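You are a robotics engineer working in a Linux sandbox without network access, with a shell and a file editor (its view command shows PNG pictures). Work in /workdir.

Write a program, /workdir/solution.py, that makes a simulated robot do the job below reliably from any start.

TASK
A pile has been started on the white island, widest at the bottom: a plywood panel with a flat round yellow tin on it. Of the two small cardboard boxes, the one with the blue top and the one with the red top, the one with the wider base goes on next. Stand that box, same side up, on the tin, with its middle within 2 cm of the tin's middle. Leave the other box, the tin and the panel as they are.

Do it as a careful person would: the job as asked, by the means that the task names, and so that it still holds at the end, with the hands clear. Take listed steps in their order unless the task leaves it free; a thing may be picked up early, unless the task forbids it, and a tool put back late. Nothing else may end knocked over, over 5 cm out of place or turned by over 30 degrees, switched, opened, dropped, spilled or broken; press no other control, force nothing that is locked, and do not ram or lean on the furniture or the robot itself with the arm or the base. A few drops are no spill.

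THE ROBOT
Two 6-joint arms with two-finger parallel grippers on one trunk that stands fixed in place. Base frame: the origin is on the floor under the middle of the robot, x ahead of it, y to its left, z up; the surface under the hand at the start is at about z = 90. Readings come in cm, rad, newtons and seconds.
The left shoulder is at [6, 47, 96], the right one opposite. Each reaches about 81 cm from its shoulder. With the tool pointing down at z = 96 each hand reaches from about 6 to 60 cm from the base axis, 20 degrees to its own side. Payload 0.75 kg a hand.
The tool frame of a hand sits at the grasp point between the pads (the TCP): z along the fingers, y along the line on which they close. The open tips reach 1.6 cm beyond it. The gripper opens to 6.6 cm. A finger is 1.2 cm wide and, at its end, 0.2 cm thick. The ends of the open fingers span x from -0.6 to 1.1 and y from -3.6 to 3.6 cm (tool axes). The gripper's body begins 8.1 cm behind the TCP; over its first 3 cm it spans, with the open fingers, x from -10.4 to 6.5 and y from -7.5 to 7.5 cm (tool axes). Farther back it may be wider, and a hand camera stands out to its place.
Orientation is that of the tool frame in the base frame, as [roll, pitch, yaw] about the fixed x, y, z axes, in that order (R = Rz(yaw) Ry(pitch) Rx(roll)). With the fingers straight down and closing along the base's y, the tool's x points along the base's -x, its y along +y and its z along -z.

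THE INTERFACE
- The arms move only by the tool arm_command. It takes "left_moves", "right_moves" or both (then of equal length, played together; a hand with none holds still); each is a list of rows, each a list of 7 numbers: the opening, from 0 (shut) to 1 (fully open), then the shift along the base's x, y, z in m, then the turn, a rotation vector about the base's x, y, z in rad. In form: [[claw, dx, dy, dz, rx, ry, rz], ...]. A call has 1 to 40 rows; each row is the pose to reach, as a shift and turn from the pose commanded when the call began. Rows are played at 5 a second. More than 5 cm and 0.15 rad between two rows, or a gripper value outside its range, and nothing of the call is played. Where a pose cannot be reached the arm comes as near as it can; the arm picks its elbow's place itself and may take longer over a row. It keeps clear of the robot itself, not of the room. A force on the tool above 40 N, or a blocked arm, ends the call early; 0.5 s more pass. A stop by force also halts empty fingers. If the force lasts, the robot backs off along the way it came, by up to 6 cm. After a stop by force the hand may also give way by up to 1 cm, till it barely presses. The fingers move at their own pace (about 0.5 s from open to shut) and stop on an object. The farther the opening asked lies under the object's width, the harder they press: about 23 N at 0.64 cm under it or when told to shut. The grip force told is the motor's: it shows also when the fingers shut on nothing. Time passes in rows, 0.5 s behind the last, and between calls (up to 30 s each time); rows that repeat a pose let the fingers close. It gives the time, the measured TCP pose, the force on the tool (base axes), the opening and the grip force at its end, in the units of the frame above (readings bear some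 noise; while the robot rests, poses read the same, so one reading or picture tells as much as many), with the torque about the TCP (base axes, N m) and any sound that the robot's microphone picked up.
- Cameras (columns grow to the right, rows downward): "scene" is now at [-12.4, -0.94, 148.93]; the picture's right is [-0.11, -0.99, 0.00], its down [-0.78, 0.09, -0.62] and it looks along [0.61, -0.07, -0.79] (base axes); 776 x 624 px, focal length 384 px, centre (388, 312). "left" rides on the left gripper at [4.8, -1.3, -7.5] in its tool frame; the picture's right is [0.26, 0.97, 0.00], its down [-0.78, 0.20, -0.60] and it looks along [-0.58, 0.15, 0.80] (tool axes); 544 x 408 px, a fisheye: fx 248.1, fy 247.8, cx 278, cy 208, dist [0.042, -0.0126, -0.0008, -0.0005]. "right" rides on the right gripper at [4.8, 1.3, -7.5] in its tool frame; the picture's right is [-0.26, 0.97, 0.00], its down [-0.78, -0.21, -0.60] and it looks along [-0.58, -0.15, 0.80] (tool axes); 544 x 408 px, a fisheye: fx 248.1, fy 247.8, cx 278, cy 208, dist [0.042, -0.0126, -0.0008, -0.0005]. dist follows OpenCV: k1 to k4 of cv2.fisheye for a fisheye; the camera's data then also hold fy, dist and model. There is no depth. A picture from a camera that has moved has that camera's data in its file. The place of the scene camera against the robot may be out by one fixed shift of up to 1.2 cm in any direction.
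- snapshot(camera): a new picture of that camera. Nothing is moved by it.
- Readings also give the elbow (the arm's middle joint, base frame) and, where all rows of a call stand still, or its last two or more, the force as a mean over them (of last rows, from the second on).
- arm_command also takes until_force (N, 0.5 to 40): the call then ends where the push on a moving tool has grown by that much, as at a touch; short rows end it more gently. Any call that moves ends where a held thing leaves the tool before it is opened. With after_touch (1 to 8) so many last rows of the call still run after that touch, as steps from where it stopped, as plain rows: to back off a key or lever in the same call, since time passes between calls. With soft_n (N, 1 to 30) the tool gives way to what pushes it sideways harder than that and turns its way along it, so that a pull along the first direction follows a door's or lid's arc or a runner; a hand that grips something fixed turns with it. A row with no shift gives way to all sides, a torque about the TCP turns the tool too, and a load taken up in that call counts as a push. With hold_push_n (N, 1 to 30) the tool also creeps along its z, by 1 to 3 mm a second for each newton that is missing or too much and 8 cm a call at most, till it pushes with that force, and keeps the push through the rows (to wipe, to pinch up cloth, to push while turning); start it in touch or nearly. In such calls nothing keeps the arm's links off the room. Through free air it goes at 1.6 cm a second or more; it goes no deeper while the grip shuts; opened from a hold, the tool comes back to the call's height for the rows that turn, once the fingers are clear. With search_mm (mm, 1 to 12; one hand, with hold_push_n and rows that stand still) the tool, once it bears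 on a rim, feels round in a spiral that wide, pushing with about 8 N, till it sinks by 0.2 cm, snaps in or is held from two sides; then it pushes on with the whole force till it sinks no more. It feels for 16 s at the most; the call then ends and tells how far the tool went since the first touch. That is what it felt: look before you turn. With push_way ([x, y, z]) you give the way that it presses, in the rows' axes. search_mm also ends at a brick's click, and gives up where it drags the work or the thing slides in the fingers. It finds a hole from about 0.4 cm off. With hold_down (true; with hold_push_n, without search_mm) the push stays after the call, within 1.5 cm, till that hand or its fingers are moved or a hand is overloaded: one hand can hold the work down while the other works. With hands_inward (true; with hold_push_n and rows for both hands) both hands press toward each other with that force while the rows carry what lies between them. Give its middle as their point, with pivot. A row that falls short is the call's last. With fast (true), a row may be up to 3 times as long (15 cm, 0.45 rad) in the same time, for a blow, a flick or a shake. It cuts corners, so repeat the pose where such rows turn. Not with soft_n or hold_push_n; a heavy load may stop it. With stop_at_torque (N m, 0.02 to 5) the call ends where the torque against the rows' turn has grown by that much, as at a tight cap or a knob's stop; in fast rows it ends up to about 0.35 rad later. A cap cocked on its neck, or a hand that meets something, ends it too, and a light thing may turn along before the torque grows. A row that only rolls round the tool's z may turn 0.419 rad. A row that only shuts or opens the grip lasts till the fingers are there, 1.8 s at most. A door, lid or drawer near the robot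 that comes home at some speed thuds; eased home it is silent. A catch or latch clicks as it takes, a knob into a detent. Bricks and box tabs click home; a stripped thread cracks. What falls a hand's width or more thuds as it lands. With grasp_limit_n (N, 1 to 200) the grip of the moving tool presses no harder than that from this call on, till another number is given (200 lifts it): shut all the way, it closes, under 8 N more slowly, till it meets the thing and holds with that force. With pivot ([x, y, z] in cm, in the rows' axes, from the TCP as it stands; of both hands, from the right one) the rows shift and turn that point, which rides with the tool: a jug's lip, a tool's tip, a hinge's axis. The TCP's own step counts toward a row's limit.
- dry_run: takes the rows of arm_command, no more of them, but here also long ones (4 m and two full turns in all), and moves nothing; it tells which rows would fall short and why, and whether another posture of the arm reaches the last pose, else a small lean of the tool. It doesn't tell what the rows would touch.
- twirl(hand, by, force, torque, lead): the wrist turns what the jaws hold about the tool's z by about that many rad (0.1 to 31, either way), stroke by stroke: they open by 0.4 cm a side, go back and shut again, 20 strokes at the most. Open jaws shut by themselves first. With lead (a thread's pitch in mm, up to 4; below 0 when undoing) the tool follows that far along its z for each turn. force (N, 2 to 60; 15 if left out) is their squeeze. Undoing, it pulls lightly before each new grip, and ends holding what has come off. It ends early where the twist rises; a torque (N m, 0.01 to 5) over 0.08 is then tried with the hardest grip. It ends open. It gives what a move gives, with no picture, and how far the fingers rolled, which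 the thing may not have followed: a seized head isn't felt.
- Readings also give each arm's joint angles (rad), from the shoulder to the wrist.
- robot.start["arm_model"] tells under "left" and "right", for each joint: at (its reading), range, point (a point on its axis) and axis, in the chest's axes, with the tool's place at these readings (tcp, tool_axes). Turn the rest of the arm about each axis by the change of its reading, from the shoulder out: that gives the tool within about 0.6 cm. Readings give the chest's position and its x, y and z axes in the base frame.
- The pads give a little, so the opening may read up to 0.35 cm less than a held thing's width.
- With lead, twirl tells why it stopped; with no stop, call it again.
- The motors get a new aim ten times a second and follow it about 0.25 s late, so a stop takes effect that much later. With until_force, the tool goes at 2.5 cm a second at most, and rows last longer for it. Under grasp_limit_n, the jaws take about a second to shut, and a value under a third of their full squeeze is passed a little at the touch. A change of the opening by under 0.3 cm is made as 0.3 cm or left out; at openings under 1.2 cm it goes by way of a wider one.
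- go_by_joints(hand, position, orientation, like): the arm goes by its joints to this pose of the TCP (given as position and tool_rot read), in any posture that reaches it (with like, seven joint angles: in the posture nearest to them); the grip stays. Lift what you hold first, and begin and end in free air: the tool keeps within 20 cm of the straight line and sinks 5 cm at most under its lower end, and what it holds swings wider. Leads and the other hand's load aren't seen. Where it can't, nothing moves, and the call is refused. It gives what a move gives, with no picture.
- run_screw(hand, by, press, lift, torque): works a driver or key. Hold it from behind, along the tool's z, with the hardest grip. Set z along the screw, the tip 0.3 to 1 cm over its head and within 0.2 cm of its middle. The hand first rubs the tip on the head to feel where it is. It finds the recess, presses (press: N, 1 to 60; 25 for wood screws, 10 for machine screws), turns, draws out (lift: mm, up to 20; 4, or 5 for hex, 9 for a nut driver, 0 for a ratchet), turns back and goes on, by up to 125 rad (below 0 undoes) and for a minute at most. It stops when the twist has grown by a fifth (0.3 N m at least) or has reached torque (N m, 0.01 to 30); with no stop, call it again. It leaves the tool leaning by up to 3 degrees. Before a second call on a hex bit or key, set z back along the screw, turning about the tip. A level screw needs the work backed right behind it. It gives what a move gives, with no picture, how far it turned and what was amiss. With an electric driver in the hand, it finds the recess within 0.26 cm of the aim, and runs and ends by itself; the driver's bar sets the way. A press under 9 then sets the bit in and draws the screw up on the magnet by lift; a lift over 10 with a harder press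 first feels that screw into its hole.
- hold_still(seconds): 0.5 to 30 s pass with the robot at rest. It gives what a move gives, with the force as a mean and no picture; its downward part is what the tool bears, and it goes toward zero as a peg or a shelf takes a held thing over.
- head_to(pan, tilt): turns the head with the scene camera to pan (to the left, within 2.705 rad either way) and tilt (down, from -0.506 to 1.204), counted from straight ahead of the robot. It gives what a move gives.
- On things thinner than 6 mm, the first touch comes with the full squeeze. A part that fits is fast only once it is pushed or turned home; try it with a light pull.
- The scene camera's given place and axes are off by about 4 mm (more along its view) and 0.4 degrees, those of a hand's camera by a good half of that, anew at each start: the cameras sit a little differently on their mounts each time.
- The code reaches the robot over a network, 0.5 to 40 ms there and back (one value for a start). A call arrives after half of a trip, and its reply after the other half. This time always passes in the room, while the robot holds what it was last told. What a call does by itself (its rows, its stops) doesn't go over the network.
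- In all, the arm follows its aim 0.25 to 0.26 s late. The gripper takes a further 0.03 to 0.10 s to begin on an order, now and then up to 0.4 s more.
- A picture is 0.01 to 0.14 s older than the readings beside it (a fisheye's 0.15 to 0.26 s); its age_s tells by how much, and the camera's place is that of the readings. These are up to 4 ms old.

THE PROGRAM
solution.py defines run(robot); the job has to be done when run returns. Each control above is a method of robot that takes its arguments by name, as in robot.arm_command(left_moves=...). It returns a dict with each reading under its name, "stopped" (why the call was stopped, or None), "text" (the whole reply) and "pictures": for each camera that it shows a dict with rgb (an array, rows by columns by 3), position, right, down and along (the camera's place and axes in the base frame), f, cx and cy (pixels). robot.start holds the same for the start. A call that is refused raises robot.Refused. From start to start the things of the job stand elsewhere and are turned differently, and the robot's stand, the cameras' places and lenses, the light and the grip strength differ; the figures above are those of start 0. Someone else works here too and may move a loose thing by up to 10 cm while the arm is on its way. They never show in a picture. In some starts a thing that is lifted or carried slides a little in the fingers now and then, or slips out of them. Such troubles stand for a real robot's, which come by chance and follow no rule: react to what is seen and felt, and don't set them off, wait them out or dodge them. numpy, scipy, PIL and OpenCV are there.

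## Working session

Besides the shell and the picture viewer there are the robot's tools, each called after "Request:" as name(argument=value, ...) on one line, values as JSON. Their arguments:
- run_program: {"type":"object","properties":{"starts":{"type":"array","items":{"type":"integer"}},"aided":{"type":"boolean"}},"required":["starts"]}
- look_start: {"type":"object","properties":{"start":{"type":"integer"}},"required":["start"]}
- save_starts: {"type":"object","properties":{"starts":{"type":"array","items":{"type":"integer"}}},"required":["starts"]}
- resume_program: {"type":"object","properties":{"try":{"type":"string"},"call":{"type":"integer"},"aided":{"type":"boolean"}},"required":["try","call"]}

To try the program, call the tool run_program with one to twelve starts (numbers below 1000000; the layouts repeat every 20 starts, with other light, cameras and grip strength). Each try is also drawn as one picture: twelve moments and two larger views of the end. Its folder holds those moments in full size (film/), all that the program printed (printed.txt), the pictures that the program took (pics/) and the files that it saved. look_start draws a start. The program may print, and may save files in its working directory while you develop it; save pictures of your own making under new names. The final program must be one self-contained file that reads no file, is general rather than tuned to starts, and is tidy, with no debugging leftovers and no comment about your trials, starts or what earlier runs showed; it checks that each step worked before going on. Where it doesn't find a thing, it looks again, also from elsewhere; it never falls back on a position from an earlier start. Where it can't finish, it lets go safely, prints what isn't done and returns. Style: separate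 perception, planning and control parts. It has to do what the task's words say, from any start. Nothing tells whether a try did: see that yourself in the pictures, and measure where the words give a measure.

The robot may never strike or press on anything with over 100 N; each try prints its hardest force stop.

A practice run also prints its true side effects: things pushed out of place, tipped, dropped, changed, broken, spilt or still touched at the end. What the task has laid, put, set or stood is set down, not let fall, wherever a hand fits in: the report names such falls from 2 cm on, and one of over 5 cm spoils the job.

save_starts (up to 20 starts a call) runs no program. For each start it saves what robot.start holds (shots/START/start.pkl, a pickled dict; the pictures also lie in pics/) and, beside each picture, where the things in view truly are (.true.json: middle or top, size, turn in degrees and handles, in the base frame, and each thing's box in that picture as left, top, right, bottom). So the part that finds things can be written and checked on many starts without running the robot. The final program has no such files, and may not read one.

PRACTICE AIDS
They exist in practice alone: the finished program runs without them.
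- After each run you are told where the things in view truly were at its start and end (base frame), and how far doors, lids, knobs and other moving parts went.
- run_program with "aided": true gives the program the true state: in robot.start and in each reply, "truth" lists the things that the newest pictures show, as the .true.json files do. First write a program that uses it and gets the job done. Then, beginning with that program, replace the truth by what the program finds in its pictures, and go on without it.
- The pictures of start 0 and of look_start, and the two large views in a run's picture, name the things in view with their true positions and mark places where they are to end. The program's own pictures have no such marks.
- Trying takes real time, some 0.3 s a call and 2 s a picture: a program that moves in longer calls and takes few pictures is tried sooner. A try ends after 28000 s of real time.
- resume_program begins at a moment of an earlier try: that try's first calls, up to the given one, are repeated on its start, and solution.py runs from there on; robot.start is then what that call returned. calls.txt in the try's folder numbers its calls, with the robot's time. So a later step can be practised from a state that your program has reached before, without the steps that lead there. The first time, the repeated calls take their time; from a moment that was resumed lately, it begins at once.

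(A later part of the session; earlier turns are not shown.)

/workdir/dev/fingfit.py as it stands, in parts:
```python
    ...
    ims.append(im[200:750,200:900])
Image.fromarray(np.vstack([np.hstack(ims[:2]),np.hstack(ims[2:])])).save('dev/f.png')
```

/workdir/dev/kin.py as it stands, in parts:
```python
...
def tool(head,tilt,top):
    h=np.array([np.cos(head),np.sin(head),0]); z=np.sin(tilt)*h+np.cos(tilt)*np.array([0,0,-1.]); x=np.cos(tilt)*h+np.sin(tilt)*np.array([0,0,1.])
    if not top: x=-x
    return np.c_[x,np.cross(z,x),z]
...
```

```bash
cd /workdir; cat > dev/col.py <<'E'
import numpy as np, cv2, pickle, json
from PIL import Image
np.set_printoptions(precision=2,suppress=True,linewidth=170)
def proj(p,P):
    Q=(np.array(P)-p['position'])@np.c_[p['right'],p['down'],p['along']]; return Q[:,:2]/Q[:,2:]*p['f']+[p['cx'],p['cy']]
out={};tiles=[]
for s in range(20):
    d=pickle.load(open(f'shots/{s}/start.pkl','rb')); p=d['pictures']['scene']
    T={t['name']:t for t in json.load(open(f'shots/{s}/pics/000_scene.true.json'))['things']}
    im=cv2.GaussianBlur(p['rgb'].astype(np.float32),(0,0),.8)+4
    v=im.min(2); w=np.median(im[(v>np.percentile(v,80))&(v<np.percentile(v,95))],0)
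    L=np.log(im/w); F=np.dstack([L[...,1],L[...,0]-L[...,1],L[...,1]-L[...,2]])
    def at(n,off,z,key=None):
        t=T[n]; a=np.radians(t['yaw']); P=np.r_[np.array(t['centre'][:2])+np.array([[np.cos(a),-np.sin(a)],[np.sin(a),np.cos(a)]])@off,z]
        u=np.round(proj(p,[P])[0]).astype(int); out.setdefault(key or n,[]).append(np.median(F[u[1]-1:u[1]+2,u[0]-1:u[0]+2].reshape(-1,3),0))
    at('16 mm screw box',[3,0],95); at('16 mm screw box',[-4.25,0],92.5,'x'); at('cover cap box',[0,2.25],94,'cardish');at('cover cap box',[2.6,0],98.5); at('wax tin',[0,0],93.2); at('plywood back',[8,0],91.2);at('plywood back',[-8,0],91.2); at('plywood cleat',[0,0],91.8); at('staple gun',[0,-8.8],93); at('moisture meter',[0,-6],92.8)
    out.setdefault('w',[]).append(w)
    u=np.round(proj(p,[T['wax tin']['centre']])[0]).astype(int)
    if s<8:
        c=np.s_[u[1]-45:u[1]+45,u[0]-45:u[0]+45]
        tiles.append(np.vstack([cv2.resize(p['rgb'][c],(200,200),interpolation=cv2.INTER_CUBIC),cv2.resize(np.dstack([np.clip(F[c][...,2]*220,0,255).astype(np.uint8)]*3),(200,200),interpolation=cv2.INTER_CUBIC)]))
for k,v in out.items(): print(k,np.percentile(v,[0,15,50,85,100],axis=0).T.tolist().__repr__()[:0],*np.percentile(v,[0,15,50,85,100],axis=0).T)
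Image.fromarray(np.hstack(tiles)).save('dev/g.png')
E
python3 dev/col.py
```

```text
16 mm screw box  [-0.7  -0.61 -0.5  -0.4   0.14] [-0.43 -0.41 -0.39 -0.15 -0.04] [-0.45 -0.41 -0.39 -0.24 -0.03]
x  [-1.46 -1.37 -1.27 -1.1  -1.  ] [0.19 0.21 0.24 0.25 0.26] [0.24 0.28 0.33 0.37 0.38]
cardish  [-0.99 -0.89 -0.17  0.09  0.12] [0.01 0.04 0.19 0.66 0.75] [-0.    0.01  0.02  0.08  0.1 ]
cover cap box  [-0.99 -0.97 -0.93 -0.9  -0.21] [0.19 0.69 0.73 0.75 0.77] [0.02 0.07 0.09 0.1  0.21]
wax tin  [-0.48 -0.42 -0.21 -0.13 -0.1 ] [0.14 0.18 0.18 0.2  0.22] [0.39 0.46 0.51 0.54 0.57]
plywood back  [-0.53 -0.45 -0.3  -0.23 -0.15] [0.14 0.17 0.17 0.18 0.21] [0.21 0.28 0.3  0.31 0.33]
plywood cleat  [-0.36 -0.34 -0.28 -0.21 -0.17] [0.14 0.17 0.17 0.18 0.19] [0.23 0.29 0.3  0.31 0.32]
staple gun  [-1.2  -1.05 -0.99 -0.95 -0.9 ] [0.17 0.21 0.25 0.26 0.29] [0.35 0.46 0.61 0.65 0.69]
moisture meter  [-0.76 -0.47 -0.35 -0.28 -0.24] [0.14 0.16 0.17 0.19 0.21] [0.52 0.64 0.71 0.89 1.04]
w  [159.42 178.44 192.21 217.72 227.53] [159.33 171.81 190.14 209.16 223.44] [152.03 171.65 181.79 206.85 214.7 ]
```

View /workdir/dev/g.png

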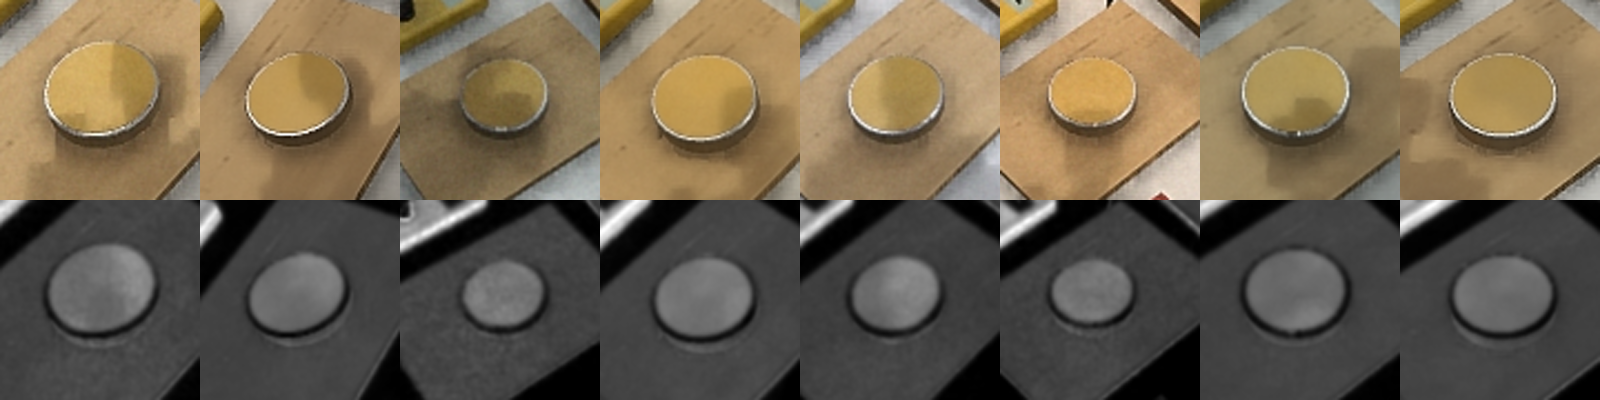

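```bash
cd /workdir; cat > dev/p0_head.py <<'E'
"""Stand the small box with the wider base on the yellow tin.

The scene camera finds both boxes, the tin and whatever stands in the way. The
hand takes the box across its short side, leaning so that its own camera looks
straight down on the box and steers the fingers round it. Lengths are in cm.
"""
from dataclasses import dataclass, replace

import cv2
import numpy as np
from scipy import ndimage
from scipy.optimize import least_squares
from scipy.spatial.transform import Rotation

TABLE_Z = 90.0
PILE_HEIGHT = 3.2        # panel and tin; touch decides where the box is let go
BOARD_HEIGHT = 2.0       # upper bound for wooden boards that lie flat
WORK_X = (-10.0, 62.0)
WORK_Y = (-45.0, 40.0)
UP = np.array([0.0, 0.0, 1.0])


class Setback(Exception):
    """A step did not work; the job goes on from a fresh look."""


def rotation(vector):
    return Rotation.from_rotvec(vector).as_matrix()


def rotation_vector(matrix):
    return Rotation.from_matrix(matrix).as_rotvec()


def yawed(angle):
    return rotation(angle * UP)


@dataclass
class Pose:
    """A frame: its origin, and its axes as the columns of a matrix."""
    at: np.ndarray
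    axes: np.ndarray

    def __mul__(self, other):
        return Pose(self.place(other.at), self.axes @ other.axes)

    def place(self, points):
        return self.at + np.asarray(points) @ self.axes.T

    def inverse(self):
        return Pose(-self.axes.T @ self.at, self.axes.T)

    def shifted(self, shift):
        return Pose(self.at + shift, self.axes)

    def toward(self, other, share):
        turn = rotation_vector(other.axes @ self.axes.T)
        return Pose(self.at + share * (other.at - self.at), rotation(share * turn) @ self.axes)


@dataclass
class Box:
    colour: str
    top: np.ndarray      # middle of the top face
    yaw: float           # direction of the long side
    length: float
    width: float
    height: float

    @property
    def base_area(self):
        return self.length * self.width

    @property
    def pose(self):
        return Pose(self.top, yawed(self.yaw))


@dataclass
class Tin:
    top: np.ndarray      # middle of the lid
    radius: float


E
cat > dev/p1_perc.py <<'E'
# ---------------------------------------------------------------- perception

class View:
    """A picture with its camera model and white-balanced colour maps."""

    def __init__(self, picture, white=None):
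        axes = np.column_stack([picture[k] for k in ("right", "down", "along")])
        self.pose = Pose(np.array(picture["position"], float), rotation(rotation_vector(axes)))
        self.focal = np.array([picture["f"], picture.get("fy", picture["f"])], float)
        self.centre = np.array([picture["cx"], picture["cy"]], float)
        self.dist = np.array(picture["dist"], float) if picture.get("model") == "fisheye" else None
        rgb = cv2.GaussianBlur(np.asarray(picture["rgb"], np.float32), (0, 0), 0.8) + 4.0
        if white is None:
            pale = rgb.min(axis=2)
            low, high = np.percentile(pale, [85, 97])
            white = np.median(rgb[(pale >= low) & (pale <= high)], axis=0)
        self.white = white
        self.r, self.g, self.b = np.moveaxis(rgb / white, 2, 0)
        self.light = np.maximum(np.maximum(self.r, self.g), self.b)
        self.redness = np.log(self.r / self.g)
        self.yellowness = np.log(self.g / self.b)

    def project(self, points):
        local = (points - self.pose.at) @ self.pose.axes
        if self.dist is None:
            return local[..., :2] / np.maximum(local[..., 2:], 1e-6) * self.focal + self.centre
        radius = np.linalg.norm(local[..., :2], axis=-1, keepdims=True) + 1e-9
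        angle = np.arctan2(radius, local[..., 2:])
        bent = angle * np.polyval([*self.dist[::-1], 1.0], angle ** 2)
        return local[..., :2] / radius * bent * self.focal + self.centre

    def rays(self, pixels):
        flat = (np.asarray(pixels, float) - self.centre) / self.focal
        if self.dist is None:
            return np.column_stack([flat, np.ones(len(flat))]) @ self.pose.axes.T
        bent = np.linalg.norm(flat, axis=1, keepdims=True) + 1e-9
        angle = bent
        for _ in range(8):
            angle = bent / np.polyval([*self.dist[::-1], 1.0], angle ** 2)
        return np.hstack([flat / bent * np.sin(angle), np.cos(angle)]) @ self.pose.axes.T

    def on_level(self, pixels, z):
        rays = self.rays(pixels)
        return self.pose.at + rays * (z - self.pose.at[2]) / np.minimum(rays[:, 2:], -1e-3)

    def read(self, image, points):
        return sample(image, self.project(points))

    def colour_mask(self, colour):
        if colour == "blue":
            return (self.redness + self.yellowness < -0.4) & (self.yellowness < -0.17) & (self.light > 0.15)
        return (self.redness > 0.42) & (abs(self.yellowness - 0.08) < 0.2) & (self.light > 0.15)

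    def colour_strength(self, colour):
        """Linear in the pixel values, so that blur does not shift its edges."""
        if colour == "blue":
            return np.maximum(self.b - self.r, 0)
        return np.maximum(self.r + self.b - 2 * self.g, 0)


def sample(image, pixels):
    return ndimage.map_coordinates(np.asarray(image, np.float32), [pixels[..., 1], pixels[..., 0]],
                                   order=1, mode="nearest")


def level_grid(step, z):
    x, y = np.meshgrid(np.arange(*WORK_X, step), np.arange(*WORK_Y, step), indexing="ij")
    return np.dstack([x, y, np.full_like(x, z)])


def edge_samples(corners, count, closed=True):
    """Points along the sides of a polygon, and the sides' directions there."""
    corners = np.asarray(corners, float)
    sides = np.roll(corners, -1, axis=0) - corners
    if not closed:
        corners, sides = corners[:-1], sides[:-1]
    shares = np.linspace(0.1, 0.9, count)[:, None]
    points = corners[:, None] + shares * sides[:, None]
    return points.reshape(-1, 3), np.repeat(sides, count, axis=0)


def rectangle(length, width):
    """Corners, anticlockwise seen from above."""
    return np.array([[1, 1, 0], [-1, 1, 0], [-1, -1, 0], [1, -1, 0]]) * [length / 2, width / 2, 0]


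def outline_in(view, points, tangents):
    """Pixels and outward normals of an outline that runs anticlockwise in the picture."""
    pixels = view.project(points)
    along = view.project(points + 1e-3 * tangents) - pixels
    along /= np.linalg.norm(along, axis=-1, keepdims=True)
    return pixels, np.stack([-along[..., 1], along[..., 0]], axis=-1)


def fit_outline(view, image, outline, guess, spread, reaches, contrast):
    """Fits outline(values) to the places where the image falls from inside to outside.

    Returns the values and, for each point of the outline, whether it met an edge.
    """
    guess = np.asarray(guess, float)
    values = guess
    for reach in reaches:
        pixels, normals = outline_in(view, *outline(values))
        steps = np.arange(-reach, reach + 0.01, 0.25)
        line = pixels[:, None] + steps[:, None] * normals[:, None]
        fall = sample(image, line - normals[:, None]) - sample(image, line + normals[:, None])
        fall = ndimage.gaussian_filter1d(fall, 2.0, axis=1, mode="nearest")
        best = fall.argmax(axis=1)
        edges = pixels + steps[best, None] * normals
        seen = (fall.max(axis=1) > contrast) & (best > 0) & (best < len(steps) - 1)

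        def misfit(trial):
            gaps = ((view.project(outline(trial)[0]) - edges) * normals).sum(axis=1)
            return np.concatenate([gaps * seen, 0.5 * (trial - guess) / spread])

        fit = least_squares(misfit, values, loss="cauchy", f_scale=max(0.5, reach / 5), x_scale=spread)
        values = fit.x
    return values, seen & (abs(fit.fun[:len(seen)]) < 1.2)


def patches(mask, least):
    """Outlines of the mask's patches of at least that many pixels, largest first."""
    clean = cv2.morphologyEx(mask.astype(np.uint8), cv2.MORPH_OPEN, np.ones((2, 2), np.uint8))
    contours, _ = cv2.findContours(clean, cv2.RETR_EXTERNAL, cv2.CHAIN_APPROX_NONE)
    contours = sorted(contours, key=cv2.contourArea, reverse=True)
    return [c[:, 0].astype(float) for c in contours if cv2.contourArea(c) >= least]


def enclosing_rectangle(points):
    """Middle, direction of the long side, length and width round points in a plane."""
    middle, (a, b), degrees = cv2.minAreaRect(points[:, :2].astype(np.float32))
    return np.array(middle), np.radians(degrees + (90 if b > a else 0)), max(a, b), min(a, b)


def fit_level_top(view, colour, patch, z):
    """The rectangle at height z that outlines a coloured patch, and the share of it seen."""
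    strength = view.colour_strength(colour)
    middle, yaw, length, width = enclosing_rectangle(view.on_level(patch, z))

    def outline(v):
        return edge_samples(Pose(np.array([v[0], v[1], z]), yawed(v[2])).place(rectangle(v[3], v[4])), 14)

    fits = []
    for turn, trim in ((0, 0), (0, 1), (0.2, 0.7), (-0.2, 0.7)):
        v, met = fit_outline(view, strength, outline, [*middle, yaw + turn, length - trim, width - trim],
                             np.array([2, 2, 0.5, 2, 2]), (6, 4, 3, 2), 0.04)
        fits.append((met.mean(), v))
    share, v = max(fits, key=lambda fit: fit[0])
    if v[4] > v[3]:
        v = [v[0], v[1], v[2] + np.pi / 2, v[4], v[3]]
    return Box(colour, np.array([v[0], v[1], z]), v[2], v[3], v[4], z - TABLE_Z), share


def moved_along_sight(view, box, z):
    """The box whose top looks the same from this view but lies at height z."""
    scale = (z - view.pose.at[2]) / (box.top[2] - view.pose.at[2])
    return replace(box, top=view.pose.at + scale * (box.top - view.pose.at),
                   length=box.length * scale, width=box.width * scale)


def stand_on_table(view, box):
    """Finds the height of a box from where its bare cardboard sides end."""
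    cardboard = np.clip(view.redness + view.yellowness, 0, 0.45) * (view.redness < 0.42)
    heights = np.arange(2.0, 13.0, 0.1)
    scores = []
    for height in heights:
        trial = moved_along_sight(view, box, TABLE_Z + height)
        points, sides = edge_samples(trial.pose.place(rectangle(trial.length, trial.width)), 10)
        outward = np.cross(sides, UP)
        sight = view.pose.at - points
        facing = (outward * sight).sum(axis=1) / np.linalg.norm(outward, axis=1) / np.linalg.norm(sight, axis=1)
        foot = points - height * UP
        pixels, normals = outline_in(view, foot, sides)
        inside, outside = pixels - 1.5 * normals, pixels + 1.5 * normals
        step = sample(cardboard, inside) - sample(cardboard, outside)
        solid = view.read(cardboard, (foot + points) / 2) > 0.2
        scores.append((step * solid * (facing > 0.08)).sum())
    height = heights[np.argmax(ndimage.gaussian_filter1d(scores, 2))]
    return replace(moved_along_sight(view, box, TABLE_Z + height), height=height)


def find_box(view, colour):
    """The small box with a top of this colour, taken to stand on the table, or None."""
    found = []
    for patch in patches(view.colour_mask(colour), 120):
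        middle, _, length, width = enclosing_rectangle(view.on_level(patch, TABLE_Z + 6))
        if not (WORK_X[0] < middle[0] < WORK_X[1] and WORK_Y[0] < middle[1] < WORK_Y[1]):
            continue
        if 3 < width < 11 and 4 < length < 15:
            box, share = fit_level_top(view, colour, patch, TABLE_Z + 6)
            if share > 0.6 and box.width > 2.5:
                found.append((share, box))
    return stand_on_table(view, max(found, key=lambda f: f[0])[1]) if found else None


def fit_lid(view, guess, radius_spread):
    """Fits a circle to the edge of the tin's yellow lid; also gives the share of it seen."""
    angles = np.linspace(0, 2 * np.pi, 60, endpoint=False)
    spokes = np.column_stack([np.cos(angles), np.sin(angles), 0 * angles])

    def outline(v):
        return [v[0], v[1], guess.top[2]] + v[2] * spokes, np.cross(UP, spokes)

    v, met = fit_outline(view, np.clip(view.yellowness, 0.1, 0.8), outline, [*guess.top[:2], guess.radius],
                         np.array([1, 1, radius_spread]), (4, 2.5, 2), 0.07)
    return Tin(np.array([v[0], v[1], guess.top[2]]), v[2]), met.mean()


def find_tin(view):
    """The yellow disc with a grey rim that lies on wood, or None."""
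    step = 0.3
    grid = level_grid(step, TABLE_Z + PILE_HEIGHT)
    yellow = np.clip(view.read(view.yellowness, grid), 0, 0.65)
    best = (-np.inf, None)
    for radius in np.arange(3.0, 6.1, 0.3):
        def around(distance, angle):
            return np.roll(yellow, (-round(distance * np.cos(angle) / step),
                                    -round(distance * np.sin(angle) / step)), axis=(0, 1))
        angles = np.linspace(0, 2 * np.pi, 20, endpoint=False)
        score = np.mean([np.minimum(np.minimum(around(radius - 0.6, a), around(radius / 2, a))
                                    - around(radius + 0.3, a), 0.25) for a in angles], axis=0)
        cell = np.unravel_index(score.argmax(), score.shape)
        if score[cell] > best[0]:
            best = (score[cell], Tin(grid[cell], radius))
    tin, share = fit_lid(view, best[1], 0.5)
    return tin if best[0] > 0.15 and share > 0.7 else None


E
cat > dev/t1.py <<'E'
import pickle,json,time,sys
exec(open('dev/p0_head.py').read()+open('dev/p1_perc.py').read())
np.set_printoptions(precision=2,suppress=True,linewidth=170)
for s in range(20):
    d=pickle.load(open(f'shots/{s}/start.pkl','rb')); t0=time.time(); v=View(d['pictures']['scene'])
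    T={t['name']:t for t in json.load(open(f'shots/{s}/pics/000_scene.true.json'))['things']}
    o=f'{s:2d} '
    for c,n in (('blue','16 mm screw box'),('red','cover cap box')):
        b=find_box(v,c)
        o+= f"{b.top[:2]-T[n]['centre'][:2]} {(np.degrees(b.yaw)-T[n]['yaw']+90)%180-90:5.1f} {np.array([b.length,b.width,b.height])} | " if b else 'None | '
    t=find_tin(v); o+= f"{t.top[:2]-T['wax tin']['centre'][:2]} {t.radius:.2f} {fit_lid(v,t,.5)[1]:.2f}" if t else 'None'
    print(o,round(time.time()-t0,1))
E
python3 dev/t1.py
```

```text
 0 [ 0.7  -0.15]   0.0 [8.57 6.15 4.9 ] | [ 0.84 -0.07]  -0.3 [7.18 4.66 8.  ] | [ 0.65 -0.22] 4.02 1.00 0.2
 1 [ 0.58 -0.16]   0.2 [8.66 6.2  4.9 ] | [ 0.56 -0.01]   0.0 [7.19 4.7  8.2 ] | [0.36 0.03] 4.01 1.00 0.2
 2 [ 0.48 -0.69]   0.0 [8.74 6.17 4.7 ] | [ 0.26 -0.31]   0.2 [7.22 4.68 7.8 ] | [ 0.3  -0.31] 3.98 1.00 0.2
 3 [-0.07 -0.36]   0.2 [8.55 6.14 4.9 ] | [ 0.05 -0.33]   0.0 [7.12 4.68 8.2 ] | [-0.3  -0.46] 3.96 1.00 0.2
 4 [0.26 0.11]   0.2 [8.59 6.16 4.9 ] | [0.34 0.21]   0.0 [7.27 4.73 7.8 ] | [0.31 0.35] 4.02 1.00 0.2
 5 [0.37 0.75]   0.4 [8.6 6.2 4.9] | [0.71 0.75]  -0.1 [7.27 4.68 7.9 ] | [0.41 0.84] 3.97 1.00 0.2
 6 [0.13 0.18]   0.0 [8.69 6.22 4.9 ] | [0.32 0.36]  -0.0 [7.38 4.79 7.6 ] | [0.31 0.52] 4.06 1.00 0.2
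 7 [ 0.06 -0.2 ]   0.4 [8.61 6.2  5.  ] | [ 0.19 -0.22]   0.3 [7.17 4.72 8.2 ] | [-0.04 -0.23] 3.99 1.00 0.2
 8 [ 0.86 -0.76]  -0.1 [8.69 6.28 4.9 ] | [ 0.49 -0.48]  -0.4 [7.3  4.71 8.  ] | [ 0.71 -0.55] 4.10 1.00 0.2
 9 [ 0.5  -0.44]  -0.0 [8.65 6.19 4.9 ] | [ 0.53 -0.09]  -0.3 [7.29 4.7  7.9 ] | [ 0.71 -0.09] 4.01 1.00 0.2
10 [-0.59 -0.57]   0.1 [8.73 6.26 4.9 ] | [-0.73 -0.34]  -0.1 [7.33 4.76 8.2 ] | [-0.63 -0.08] 4.02 1.00 0.2
11 [0.75 0.54]   0.1 [8.83 6.27 4.7 ] | [0.9  0.95]   0.1 [7.35 4.75 8.  ] | [0.85 1.05] 4.00 1.00 0.2
12 [ 1.36 -0.59]   0.2 [8.82 6.26 4.8 ] | [ 1.04 -0.11]  -0.2 [7.23 4.69 8.  ] | [ 1.16 -0.28] 4.04 1.00 0.2
13 [-0.05 -0.19]   0.7 [8.56 5.99 4.6 ] | [ 0.08 -0.05]   0.2 [7.13 4.65 8.  ] | [-0.35 -0.21] 3.91 1.00 0.2
14 [-0.62  0.27]   0.5 [8.58 6.15 4.8 ] | [-0.5   0.29]   0.4 [7.3  4.72 7.6 ] | [-0.84  0.38] 4.02 1.00 0.2
15 [-0.14  0.43]   0.1 [8.58 6.2  4.9 ] | [0.16 0.47]   0.4 [7.22 4.67 7.9 ] | [-0.07  0.56] 3.95 1.00 0.2
16 [0.49 0.03]   0.1 [8.51 6.12 5.  ] | [ 0.73 -0.08]  -0.3 [7.16 4.67 8.  ] | [ 0.46 -0.21] 4.01 1.00 0.2
17 [0.5  0.01]   0.2 [8.53 6.1  4.8 ] | [ 0.71 -0.04]   0.2 [7.17 4.63 8.  ] | [0.34 0.  ] 3.94 1.00 0.2
18 [ 0.59 -0.42]   0.4 [8.64 6.2  4.7 ] | [ 0.35 -0.39]   0.4 [7.13 4.67 8.1 ] | [ 0.18 -0.38] 4.00 1.00 0.2
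19 [0.2  0.17]   0.5 [8.59 6.16 4.8 ] | [0.27 0.34]  -0.1 [7.27 4.7  7.8 ] | [-0.06  0.4 ] 3.96 1.00 0.2
```

```bash
cd /workdir; cat > dev/p2_perc.py <<'E'
class Relief:
    """An upper bound on the height of whatever stands on the table.

    A spot is as high as the unbroken run of covered pixels above it. Bare wood
    is taken to lie flat.
    """
    STEP = 0.5

    def __init__(self, view):
        grey = (abs(view.redness) < 0.09) & (abs(view.yellowness) < 0.13) & (view.light > 0.3)
        wood = (abs(view.redness - 0.18) < 0.12) & (abs(view.yellowness - 0.24) < 0.17) & (view.light > 0.4)
        self.grid = level_grid(self.STEP, TABLE_Z)
        bare = view.read(grey, self.grid) > 0.5
        table = np.zeros(bare.shape, np.uint8)
        outline = max(patches(ndimage.binary_opening(bare, iterations=3), 0), key=len)
        cv2.fillConvexPoly(table, cv2.convexHull(outline.astype(np.int32)), 1)
        covered = (table > 0) & ~bare
        low = ndimage.binary_opening(covered, iterations=2) * BOARD_HEIGHT
        tall = np.zeros(bare.shape)
        solid = ndimage.binary_closing(~grey & ~wood, iterations=2)
        for height in np.arange(0.7, 16.0, 0.5):
            covered &= view.read(solid, self.grid + height * UP) > 0.5
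            tall[covered] = height + 0.5
        self.heights = TABLE_Z + np.maximum(low, ndimage.grey_opening(tall, size=(3, 3)))

    def within(self, box, margin):
        local = box.pose.inverse().place(self.grid)
        return (abs(local[..., 0]) < box.length / 2 + margin) & (abs(local[..., 1]) < box.width / 2 + margin)

    def replace_shade(self, view, box, z):
        """Sets the box's footprint to height z and clears the spots that the box hides."""
        for share in np.linspace(0, 1, 6):
            hidden = moved_along_sight(view, box, box.top[2] - share * box.height)
            self.heights[self.within(hidden, 1.0)] = TABLE_Z
        self.heights[self.within(box, 1.0)] = TABLE_Z
        self.heights[self.within(box, 0.3)] = z

    def add_tin(self, tin):
        distance = np.linalg.norm(self.grid[..., :2] - tin.top[:2], axis=2)
        self.heights[distance < tin.radius + 4] = TABLE_Z + BOARD_HEIGHT
        self.heights[distance < tin.radius + 0.7] = tin.top[2]


E
cat > dev/t2.py <<'E'
import pickle,json,time,sys
from PIL import Image
exec(open('dev/p0_head.py').read()+open('dev/p1_perc.py').read()+open('dev/p2_perc.py').read())
ims=[]
for s in (1,2,4,8,13,14,6,11):
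    d=pickle.load(open(f'shots/{s}/start.pkl','rb')); t0=time.time(); v=View(d['pictures']['scene'])
    r=Relief(v); b=find_box(v,'blue'); o=find_box(v,'red'); r.replace_shade(v,b,TABLE_Z); r.replace_shade(v,o,o.top[2]); r.add_tin(find_tin(v))
    im=cv2.applyColorMap(np.clip((r.heights-90)*16,0,255).astype(np.uint8),cv2.COLORMAP_JET)[...,::-1].copy()
    im=cv2.resize(im,None,fx=2,fy=2,interpolation=cv2.INTER_NEAREST)
    for t in json.load(open(f'shots/{s}/pics/000_scene.true.json'))['things']:
        if 'size' in t:
            c=Pose(np.array(t['centre']),yawed(np.radians(t['yaw']))).place(rectangle(*t['size'][:2]))
            cv2.polylines(im,[np.c_[(c[:,1]-WORK_Y[0])*4,(c[:,0]-WORK_X[0])*4].astype(np.int32)],True,(255,255,255))
    ims.append(im[::-1,::-1])
Image.fromarray(np.vstack([np.hstack(ims[:4]),np.hstack(ims[4:])])).save('dev/g.png')
a=Image.open('runs/002_start0/film/03_6s.png'); print(a.size)
W=Image.new('RGB',(1400,500))
for i,(f,c) in enumerate([('runs/002_start0/film/03_6s.png',(.45,.05,.8,.5)),('shots/3/pics/000_scene.png',(.2,0,.5,.3)),('shots/6/pics/000_scene.png',(.68,0.05,.95,.38))]):
    a=Image.open(f).convert('RGB'); w,h=a.size; a=a.crop((c[0]*w,c[1]*h,c[2]*w,c[3]*h)); a=a.resize((466,int(466*a.size[1]/a.size[0])),Image.BICUBIC).point(lambda v:255*(v/255)**.55); W.paste(a,(466*i,0))
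W.save('dev/f.png')
E
python3 dev/t2.py
```

```text
(640, 400)
```

View /workdir/dev/g.png

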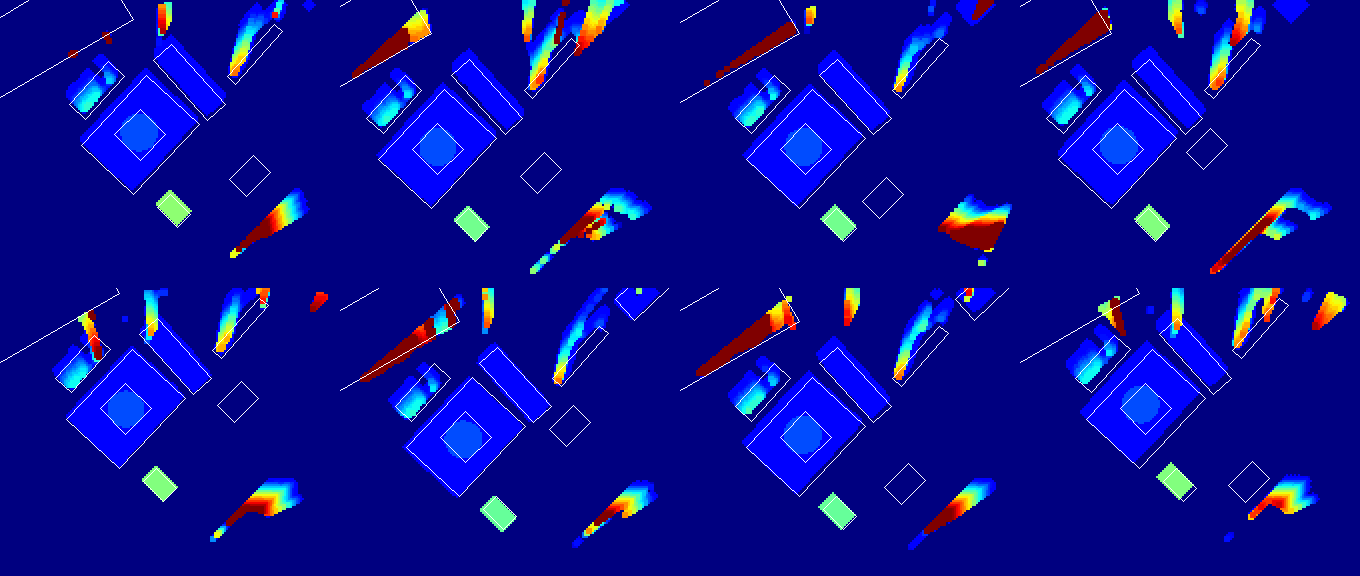

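View /workdir/dev/f.png

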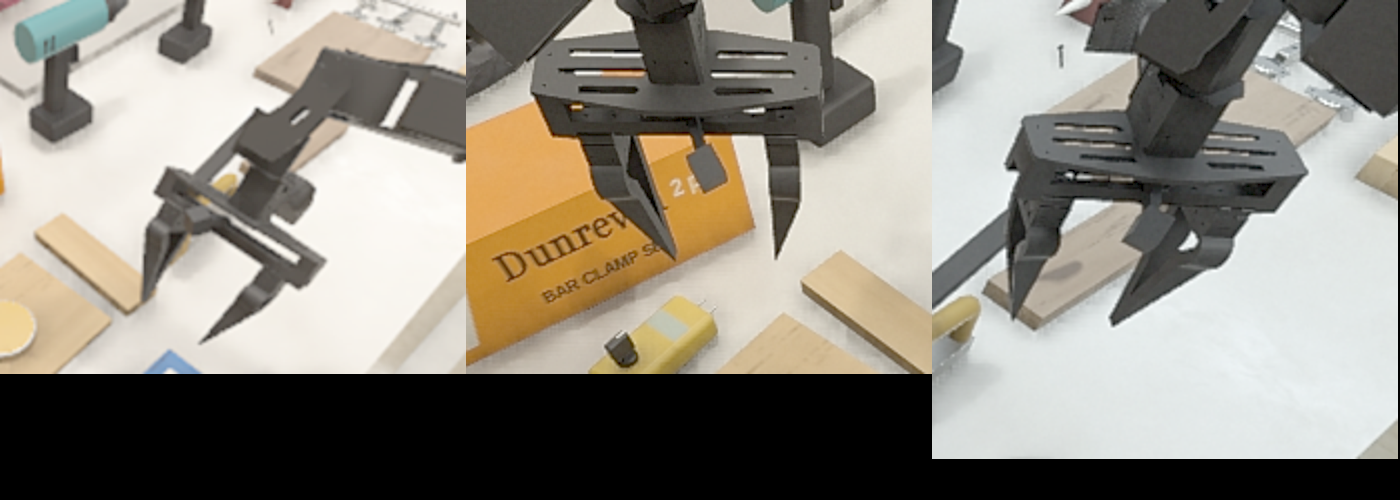

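```bash
cd /workdir; python3 - <<'E'
s=open('dev/p1_perc.py').read()
s=s.replace("""    return Box(colour, np.array([v[0], v[1], z]), v[2], v[3], v[4], z - TABLE_Z), share
""","""    top = np.array([v[0], v[1], z])
    fringe = COLOUR_FRINGE * np.linalg.norm(top - view.pose.at) / view.focal[0]
    return Box(colour, top, v[2], v[3] - fringe, v[4] - fringe, z - TABLE_Z), share
""")
s=s.replace("""# ---------------------------------------------------------------- perception

""","""# ---------------------------------------------------------------- perception

COLOUR_FRINGE = 0.9      # pixels by which a coloured face looks too wide

# Edges of the open finger on the tool's +y side, as its camera sees them:
# start, end, number of points.
FINGER_EDGES = (((-2.15, 3.80, -3.90), (-0.20, 3.27, 1.66), 14),
                ((-0.20, 3.27, 1.66), (0.76, 3.27, 1.66), 6),
                ((0.76, 3.55, 1.66), (1.28, 4.55, -0.81), 10))


""")
s=s.replace('''def edge_samples(corners, count, closed=True):
    """Points along the sides of a polygon, and the sides' directions there."""
    corners = np.asarray(corners, float)
    sides = np.roll(corners, -1, axis=0) - corners
    if not closed:
        corners, sides = corners[:-1], sides[:-1]
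''','''def edge_samples(corners, count):
    """Points along the sides of a polygon, and the sides' directions there."""
    sides = np.roll(corners, -1, axis=0) - corners
''')
open('dev/p1_perc.py','w').write(s)
E
cat > dev/p2_perc.py <<'E'
def find_tin_under(view, tin):
    """Finds the tin again near its last place, also where most of it is hidden."""
    again, share = fit_lid(view, tin, 0.02)
    return again if share > 0.2 else None


def locate_camera(view):
    """Where a hand's camera truly sits, from the open fingers in its picture.

    The view's pose is the nominal one in the tool frame. Also gives the share of
    the fingers' outline that was seen.
    """
    points, tangents = [], []
    for side in (-1, 1):
        for start, end, count in FINGER_EDGES:
            start, end = np.array([start, end]) * [1, side, 1]
            points += [start + share * (end - start) for share in np.linspace(0.1, 0.9, count)]
            tangents += [side * (start - end)] * count
    points, tangents = np.array(points), np.array(tangents)
    darkness = -np.clip(view.light, 0.15, 0.6)

    def contrast(shift):
        pixels, normals = outline_in(view, points - shift, tangents)
        return (sample(darkness, pixels - 3 * normals) - sample(darkness, pixels + 3 * normals)).mean()

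    span = np.arange(-0.9, 0.91, 0.1)
    guess = max((np.array([x, y, z]) for x in span for y in span[2:-2] for z in (-0.3, 0.3)), key=contrast)
    shift, met = fit_outline(view, -np.minimum(view.light, 0.9), lambda v: (points - v, tangents),
                             guess, np.full(3, 0.5), (7, 4, 3), 0.05)
    return view.pose.shifted(shift), met.mean()


def sight_top(view, box, axes):
    """Pose of the box's top in the frame of a close view, or None.

    The axes are the box's expected ones in that frame; they settle which way
    along its long side counts as forward.
    """
    strength = cv2.morphologyEx(view.colour_strength(box.colour), cv2.MORPH_CLOSE, np.ones((7, 7), np.uint8))
    for patch in patches(view.colour_mask(box.colour), 2000)[:2]:
        rays = view.rays(patch) @ axes
        if rays[:, 2].max() > -0.2:
            continue
        middle, yaw, length, width = enclosing_rectangle(rays / -rays[:, 2:])
        depth = np.sqrt(box.base_area / (length * width))
        rough = Pose(view.pose.at + axes @ [*middle, -1] * depth,
                     axes @ yawed((yaw + np.pi / 2) % np.pi - np.pi / 2))

        def posed(v):
            return rough * Pose(v[:3], rotation(v[3:6]))

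        def outline(v):
            return edge_samples(posed(v).place(rectangle(box.length * v[6], box.width / v[6])), 24)

        v, met = fit_outline(view, strength, outline, [0, 0, 0, 0, 0, 0, 1],
                             np.array([2, 2, 3, 0.3, 0.3, 0.3, 0.03]), (20, 12, 6, 3, 3),
                             0.15 * np.percentile(sample(strength, patch), 60))
        if met.reshape(4, -1).mean(axis=1).min() > 0.35 and met.mean() > 0.65 and abs(v[6] - 1) < 0.06:
            return posed(v)
    return None


def track_top(view, box):
    """Finds the top of a box of known size near its expected place, also half hidden."""
    strength = view.colour_strength(box.colour)
    mask = view.colour_mask(box.colour).astype(np.float32)
    corners = rectangle(box.length, box.width)
    inner, outer = (edge_samples(rectangle(box.length + d, box.width + d), 10)[0] @ yawed(box.yaw).T
                    for d in (-0.9, 0.9))
    span = np.arange(-3.5, 3.51, 0.2)
    middles = box.top + np.array([[x, y, 0] for x in span for y in span])
    score = (view.read(mask, middles[:, None] + inner) - view.read(mask, middles[:, None] + outer)).mean(axis=1)

    def outline(v):
        return edge_samples(Pose(np.array([v[0], v[1], box.top[2]]), yawed(v[2])).place(corners), 14)

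    v, met = fit_outline(view, strength, outline, [*middles[score.argmax(), :2], box.yaw],
                         np.array([0.5, 0.5, 0.1]), (3, 2, 2), 0.04)
    if score.max() < 0.35 or met.mean() < 0.35:
        return None
    return replace(box, top=np.array([v[0], v[1], box.top[2]]), yaw=v[2])


def standing_things(view):
    """Mask of what is neither table, bare wood nor the robot; each patch is made convex."""
    plain = (abs(view.redness) < 0.1) & (abs(view.yellowness) < 0.15)
    wood = (abs(view.redness - 0.17) < 0.15) & (abs(view.yellowness - 0.22) < 0.18)
    dark = ndimage.binary_opening(view.light < 0.33, iterations=2)
    labels, _ = ndimage.label(dark)
    large = np.flatnonzero(np.bincount(labels.ravel()) > 4000)
    robot = ndimage.binary_dilation(np.isin(labels, large) & dark, iterations=4)
    mask = np.zeros(dark.shape, np.uint8)
    for patch in patches(ndimage.binary_closing((dark | ~(plain | wood)) & ~robot, iterations=2), 150):
        cv2.fillConvexPoly(mask, cv2.convexHull(patch.astype(np.int32)), 1)
    return mask


def height_map(view, tin, lifted, others):
    """An upper bound on the height of the things round the box that is to be lifted.

    A spot counts as high as the unbroken run of covered pixels above it.
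    """
    grid = level_grid(MAP_STEP, TABLE_Z)
    mask = standing_things(view)
    for box in (lifted, *others):
        top = box.pose.place(rectangle(box.length + 2, box.width + 2))
        pixels = view.project(np.vstack([top + 0.5 * UP, top - (box.height + 0.5) * UP]))
        cv2.fillConvexPoly(mask, cv2.convexHull(pixels.astype(np.int32)), 0)
    heights = np.zeros(grid.shape[:2])
    covered = np.ones(heights.shape, bool)
    for height in np.arange(1.0, 16.0, 0.5):
        covered &= view.read(mask, grid + height * UP) > 0.5
        heights[covered] = height + 1
    heights = ndimage.grey_opening(heights, size=(3, 3))
    heights[np.linalg.norm(grid[..., :2] - tin.top[:2], axis=2) < tin.radius + 4] = 0
    for box in others:
        local = box.pose.inverse().place(grid)
        inside = (abs(local[..., 0]) < box.length / 2 + 0.3) & (abs(local[..., 1]) < box.width / 2 + 0.3)
        heights[inside] = box.top[2] - TABLE_Z + 1
    return heights


E
sed -i 's/^UP = np.array/MAP_STEP = 0.5\nUP = np.array/' dev/p0_head.py
cat > dev/t2.py <<'E'
import pickle,json,time,sys
from PIL import Image
exec(open('dev/p0_head.py').read()+open('dev/p1_perc.py').read()+open('dev/p2_perc.py').read())
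np.set_printoptions(precision=2,suppress=True,linewidth=170)
ims=[]
for s in range(20):
    d=pickle.load(open(f'shots/{s}/start.pkl','rb')); o=f'{s} '
    for side in ('left','right'):
        v=View(d['pictures'][side]); tool=Pose(np.array(d[side+'_position']),Rotation.from_euler('xyz',d[side+'_tool_rot']).as_matrix())
        v.pose=tool.inverse()*v.pose; t0=time.time(); m,sh=locate_camera(v); o+=f'{m.at-v.pose.at} {sh:.2f} {time.time()-t0:.1f}  '
    print(o)
    if s not in (1,2,4,8,13,14,6,11): continue
    v=View(d['pictures']['scene'])
    b=find_box(v,'blue'); o=find_box(v,'red'); h=height_map(v,find_tin(v),b,[o])
    im=cv2.applyColorMap(np.clip(h*16,0,255).astype(np.uint8),cv2.COLORMAP_JET)[...,::-1].copy()
    im=cv2.resize(im,None,fx=2,fy=2,interpolation=cv2.INTER_NEAREST)
    for t in json.load(open(f'shots/{s}/pics/000_scene.true.json'))['things']:
        if 'size' in t:
            c=Pose(np.array(t['centre']),yawed(np.radians(t['yaw']))).place(rectangle(*t['size'][:2]))
            cv2.polylines(im,[np.c_[(c[:,1]-WORK_Y[0])*4,(c[:,0]-WORK_X[0])*4].astype(np.int32)],True,(255,255,255))
    ims.append(im[::-1,::-1])
Image.fromarray(np.vstack([np.hstack(ims[:4]),np.hstack(ims[4:])])).save('dev/g.png')
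p=json.load(open('runs/002_start0/pics/028_right.json')); p['rgb']=np.array(Image.open('runs/002_start0/pics/028_right.png').convert('RGB'))
v=View(p); b=Box('blue',np.zeros(3),0,8.5,6,5); P=sight_top(v,b,yawed(np.radians(135))); print(P.at,np.degrees(rotation_vector(P.axes@yawed(np.radians(135)).T)))
E
python3 dev/t2.py
```

```text
0 [-0.12  0.05  0.19] 0.97 0.1  [-0.14  0.1   0.16] 0.98 0.1  
1 [-0.03  0.13  0.3 ] 0.93 0.1  [ 0.25  0.01 -0.16] 0.95 0.1  
2 [-0.14  0.32  0.39] 0.97 0.1  [0.18 0.06 0.01] 1.00 0.1  
3 [ 0.22  0.18 -0.21] 0.92 0.1  [-0.06  0.08 -0.08] 1.00 0.0  
4 [-0.24  0.    0.31] 0.93 0.1  [-0.63 -0.23  0.61] 0.97 0.1  
5 [0.19 0.05 0.02] 0.95 0.1  [0.2  0.09 0.36] 0.98 0.1  
6 [ 0.08 -0.13  0.19] 1.00 0.1  [-0.12 -0.01  0.08] 0.93 0.1  
7 [ 0.13  0.04 -0.07] 1.00 0.1  [ 0.13  0.17 -0.23] 0.98 0.1  
8 [-0.05  0.01  0.19] 0.92 0.0  [-0.38 -0.2  -0.2 ] 1.00 0.1  
9 [-0.22  0.03  0.31] 0.98 0.1  [-0.19 -0.23  0.11] 0.95 0.1  
10 [ 0.4   0.18 -0.46] 0.92 0.0  [-0.29 -0.07  0.37] 0.98 0.1  
11 [ 0.38  0.12 -0.23] 0.97 0.1  [-0.18  0.22 -0.04] 0.98 0.1  
12 [ 0.02 -0.23  0.21] 0.93 0.1  [-0.49  0.06  0.18] 0.95 0.1  
13 [-0.1   0.06  0.23] 0.98 0.1  [ 0.36  0.12 -0.38] 1.00 0.1  
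14 [-0.31  0.01  0.35] 0.93 0.1  [ 0.16  0.09 -0.06] 0.95 0.1  
15 [ 0.14  0.22 -0.15] 0.97 0.1  [-0.38 -0.22  0.24] 0.98 0.1  
16 [ 0.16 -0.06 -0.16] 0.88 0.1  [-0.07  0.03  0.09] 0.95 0.1  
17 [ 0.14 -0.09 -0.28] 0.97 0.1  [-0.07 -0.25 -0.22] 0.98 0.1  
18 [-0.12  0.01  0.31] 0.88 0.1  [0.22 0.22 0.07] 0.98 0.1  
19 [ 0.28  0.15 -0.16] 0.90 0.1  [-0.02  0.03 -0.05] 1.00 0.1  
[ 14.94 -12.96  94.49] [-3.25  1.04  0.95]
```

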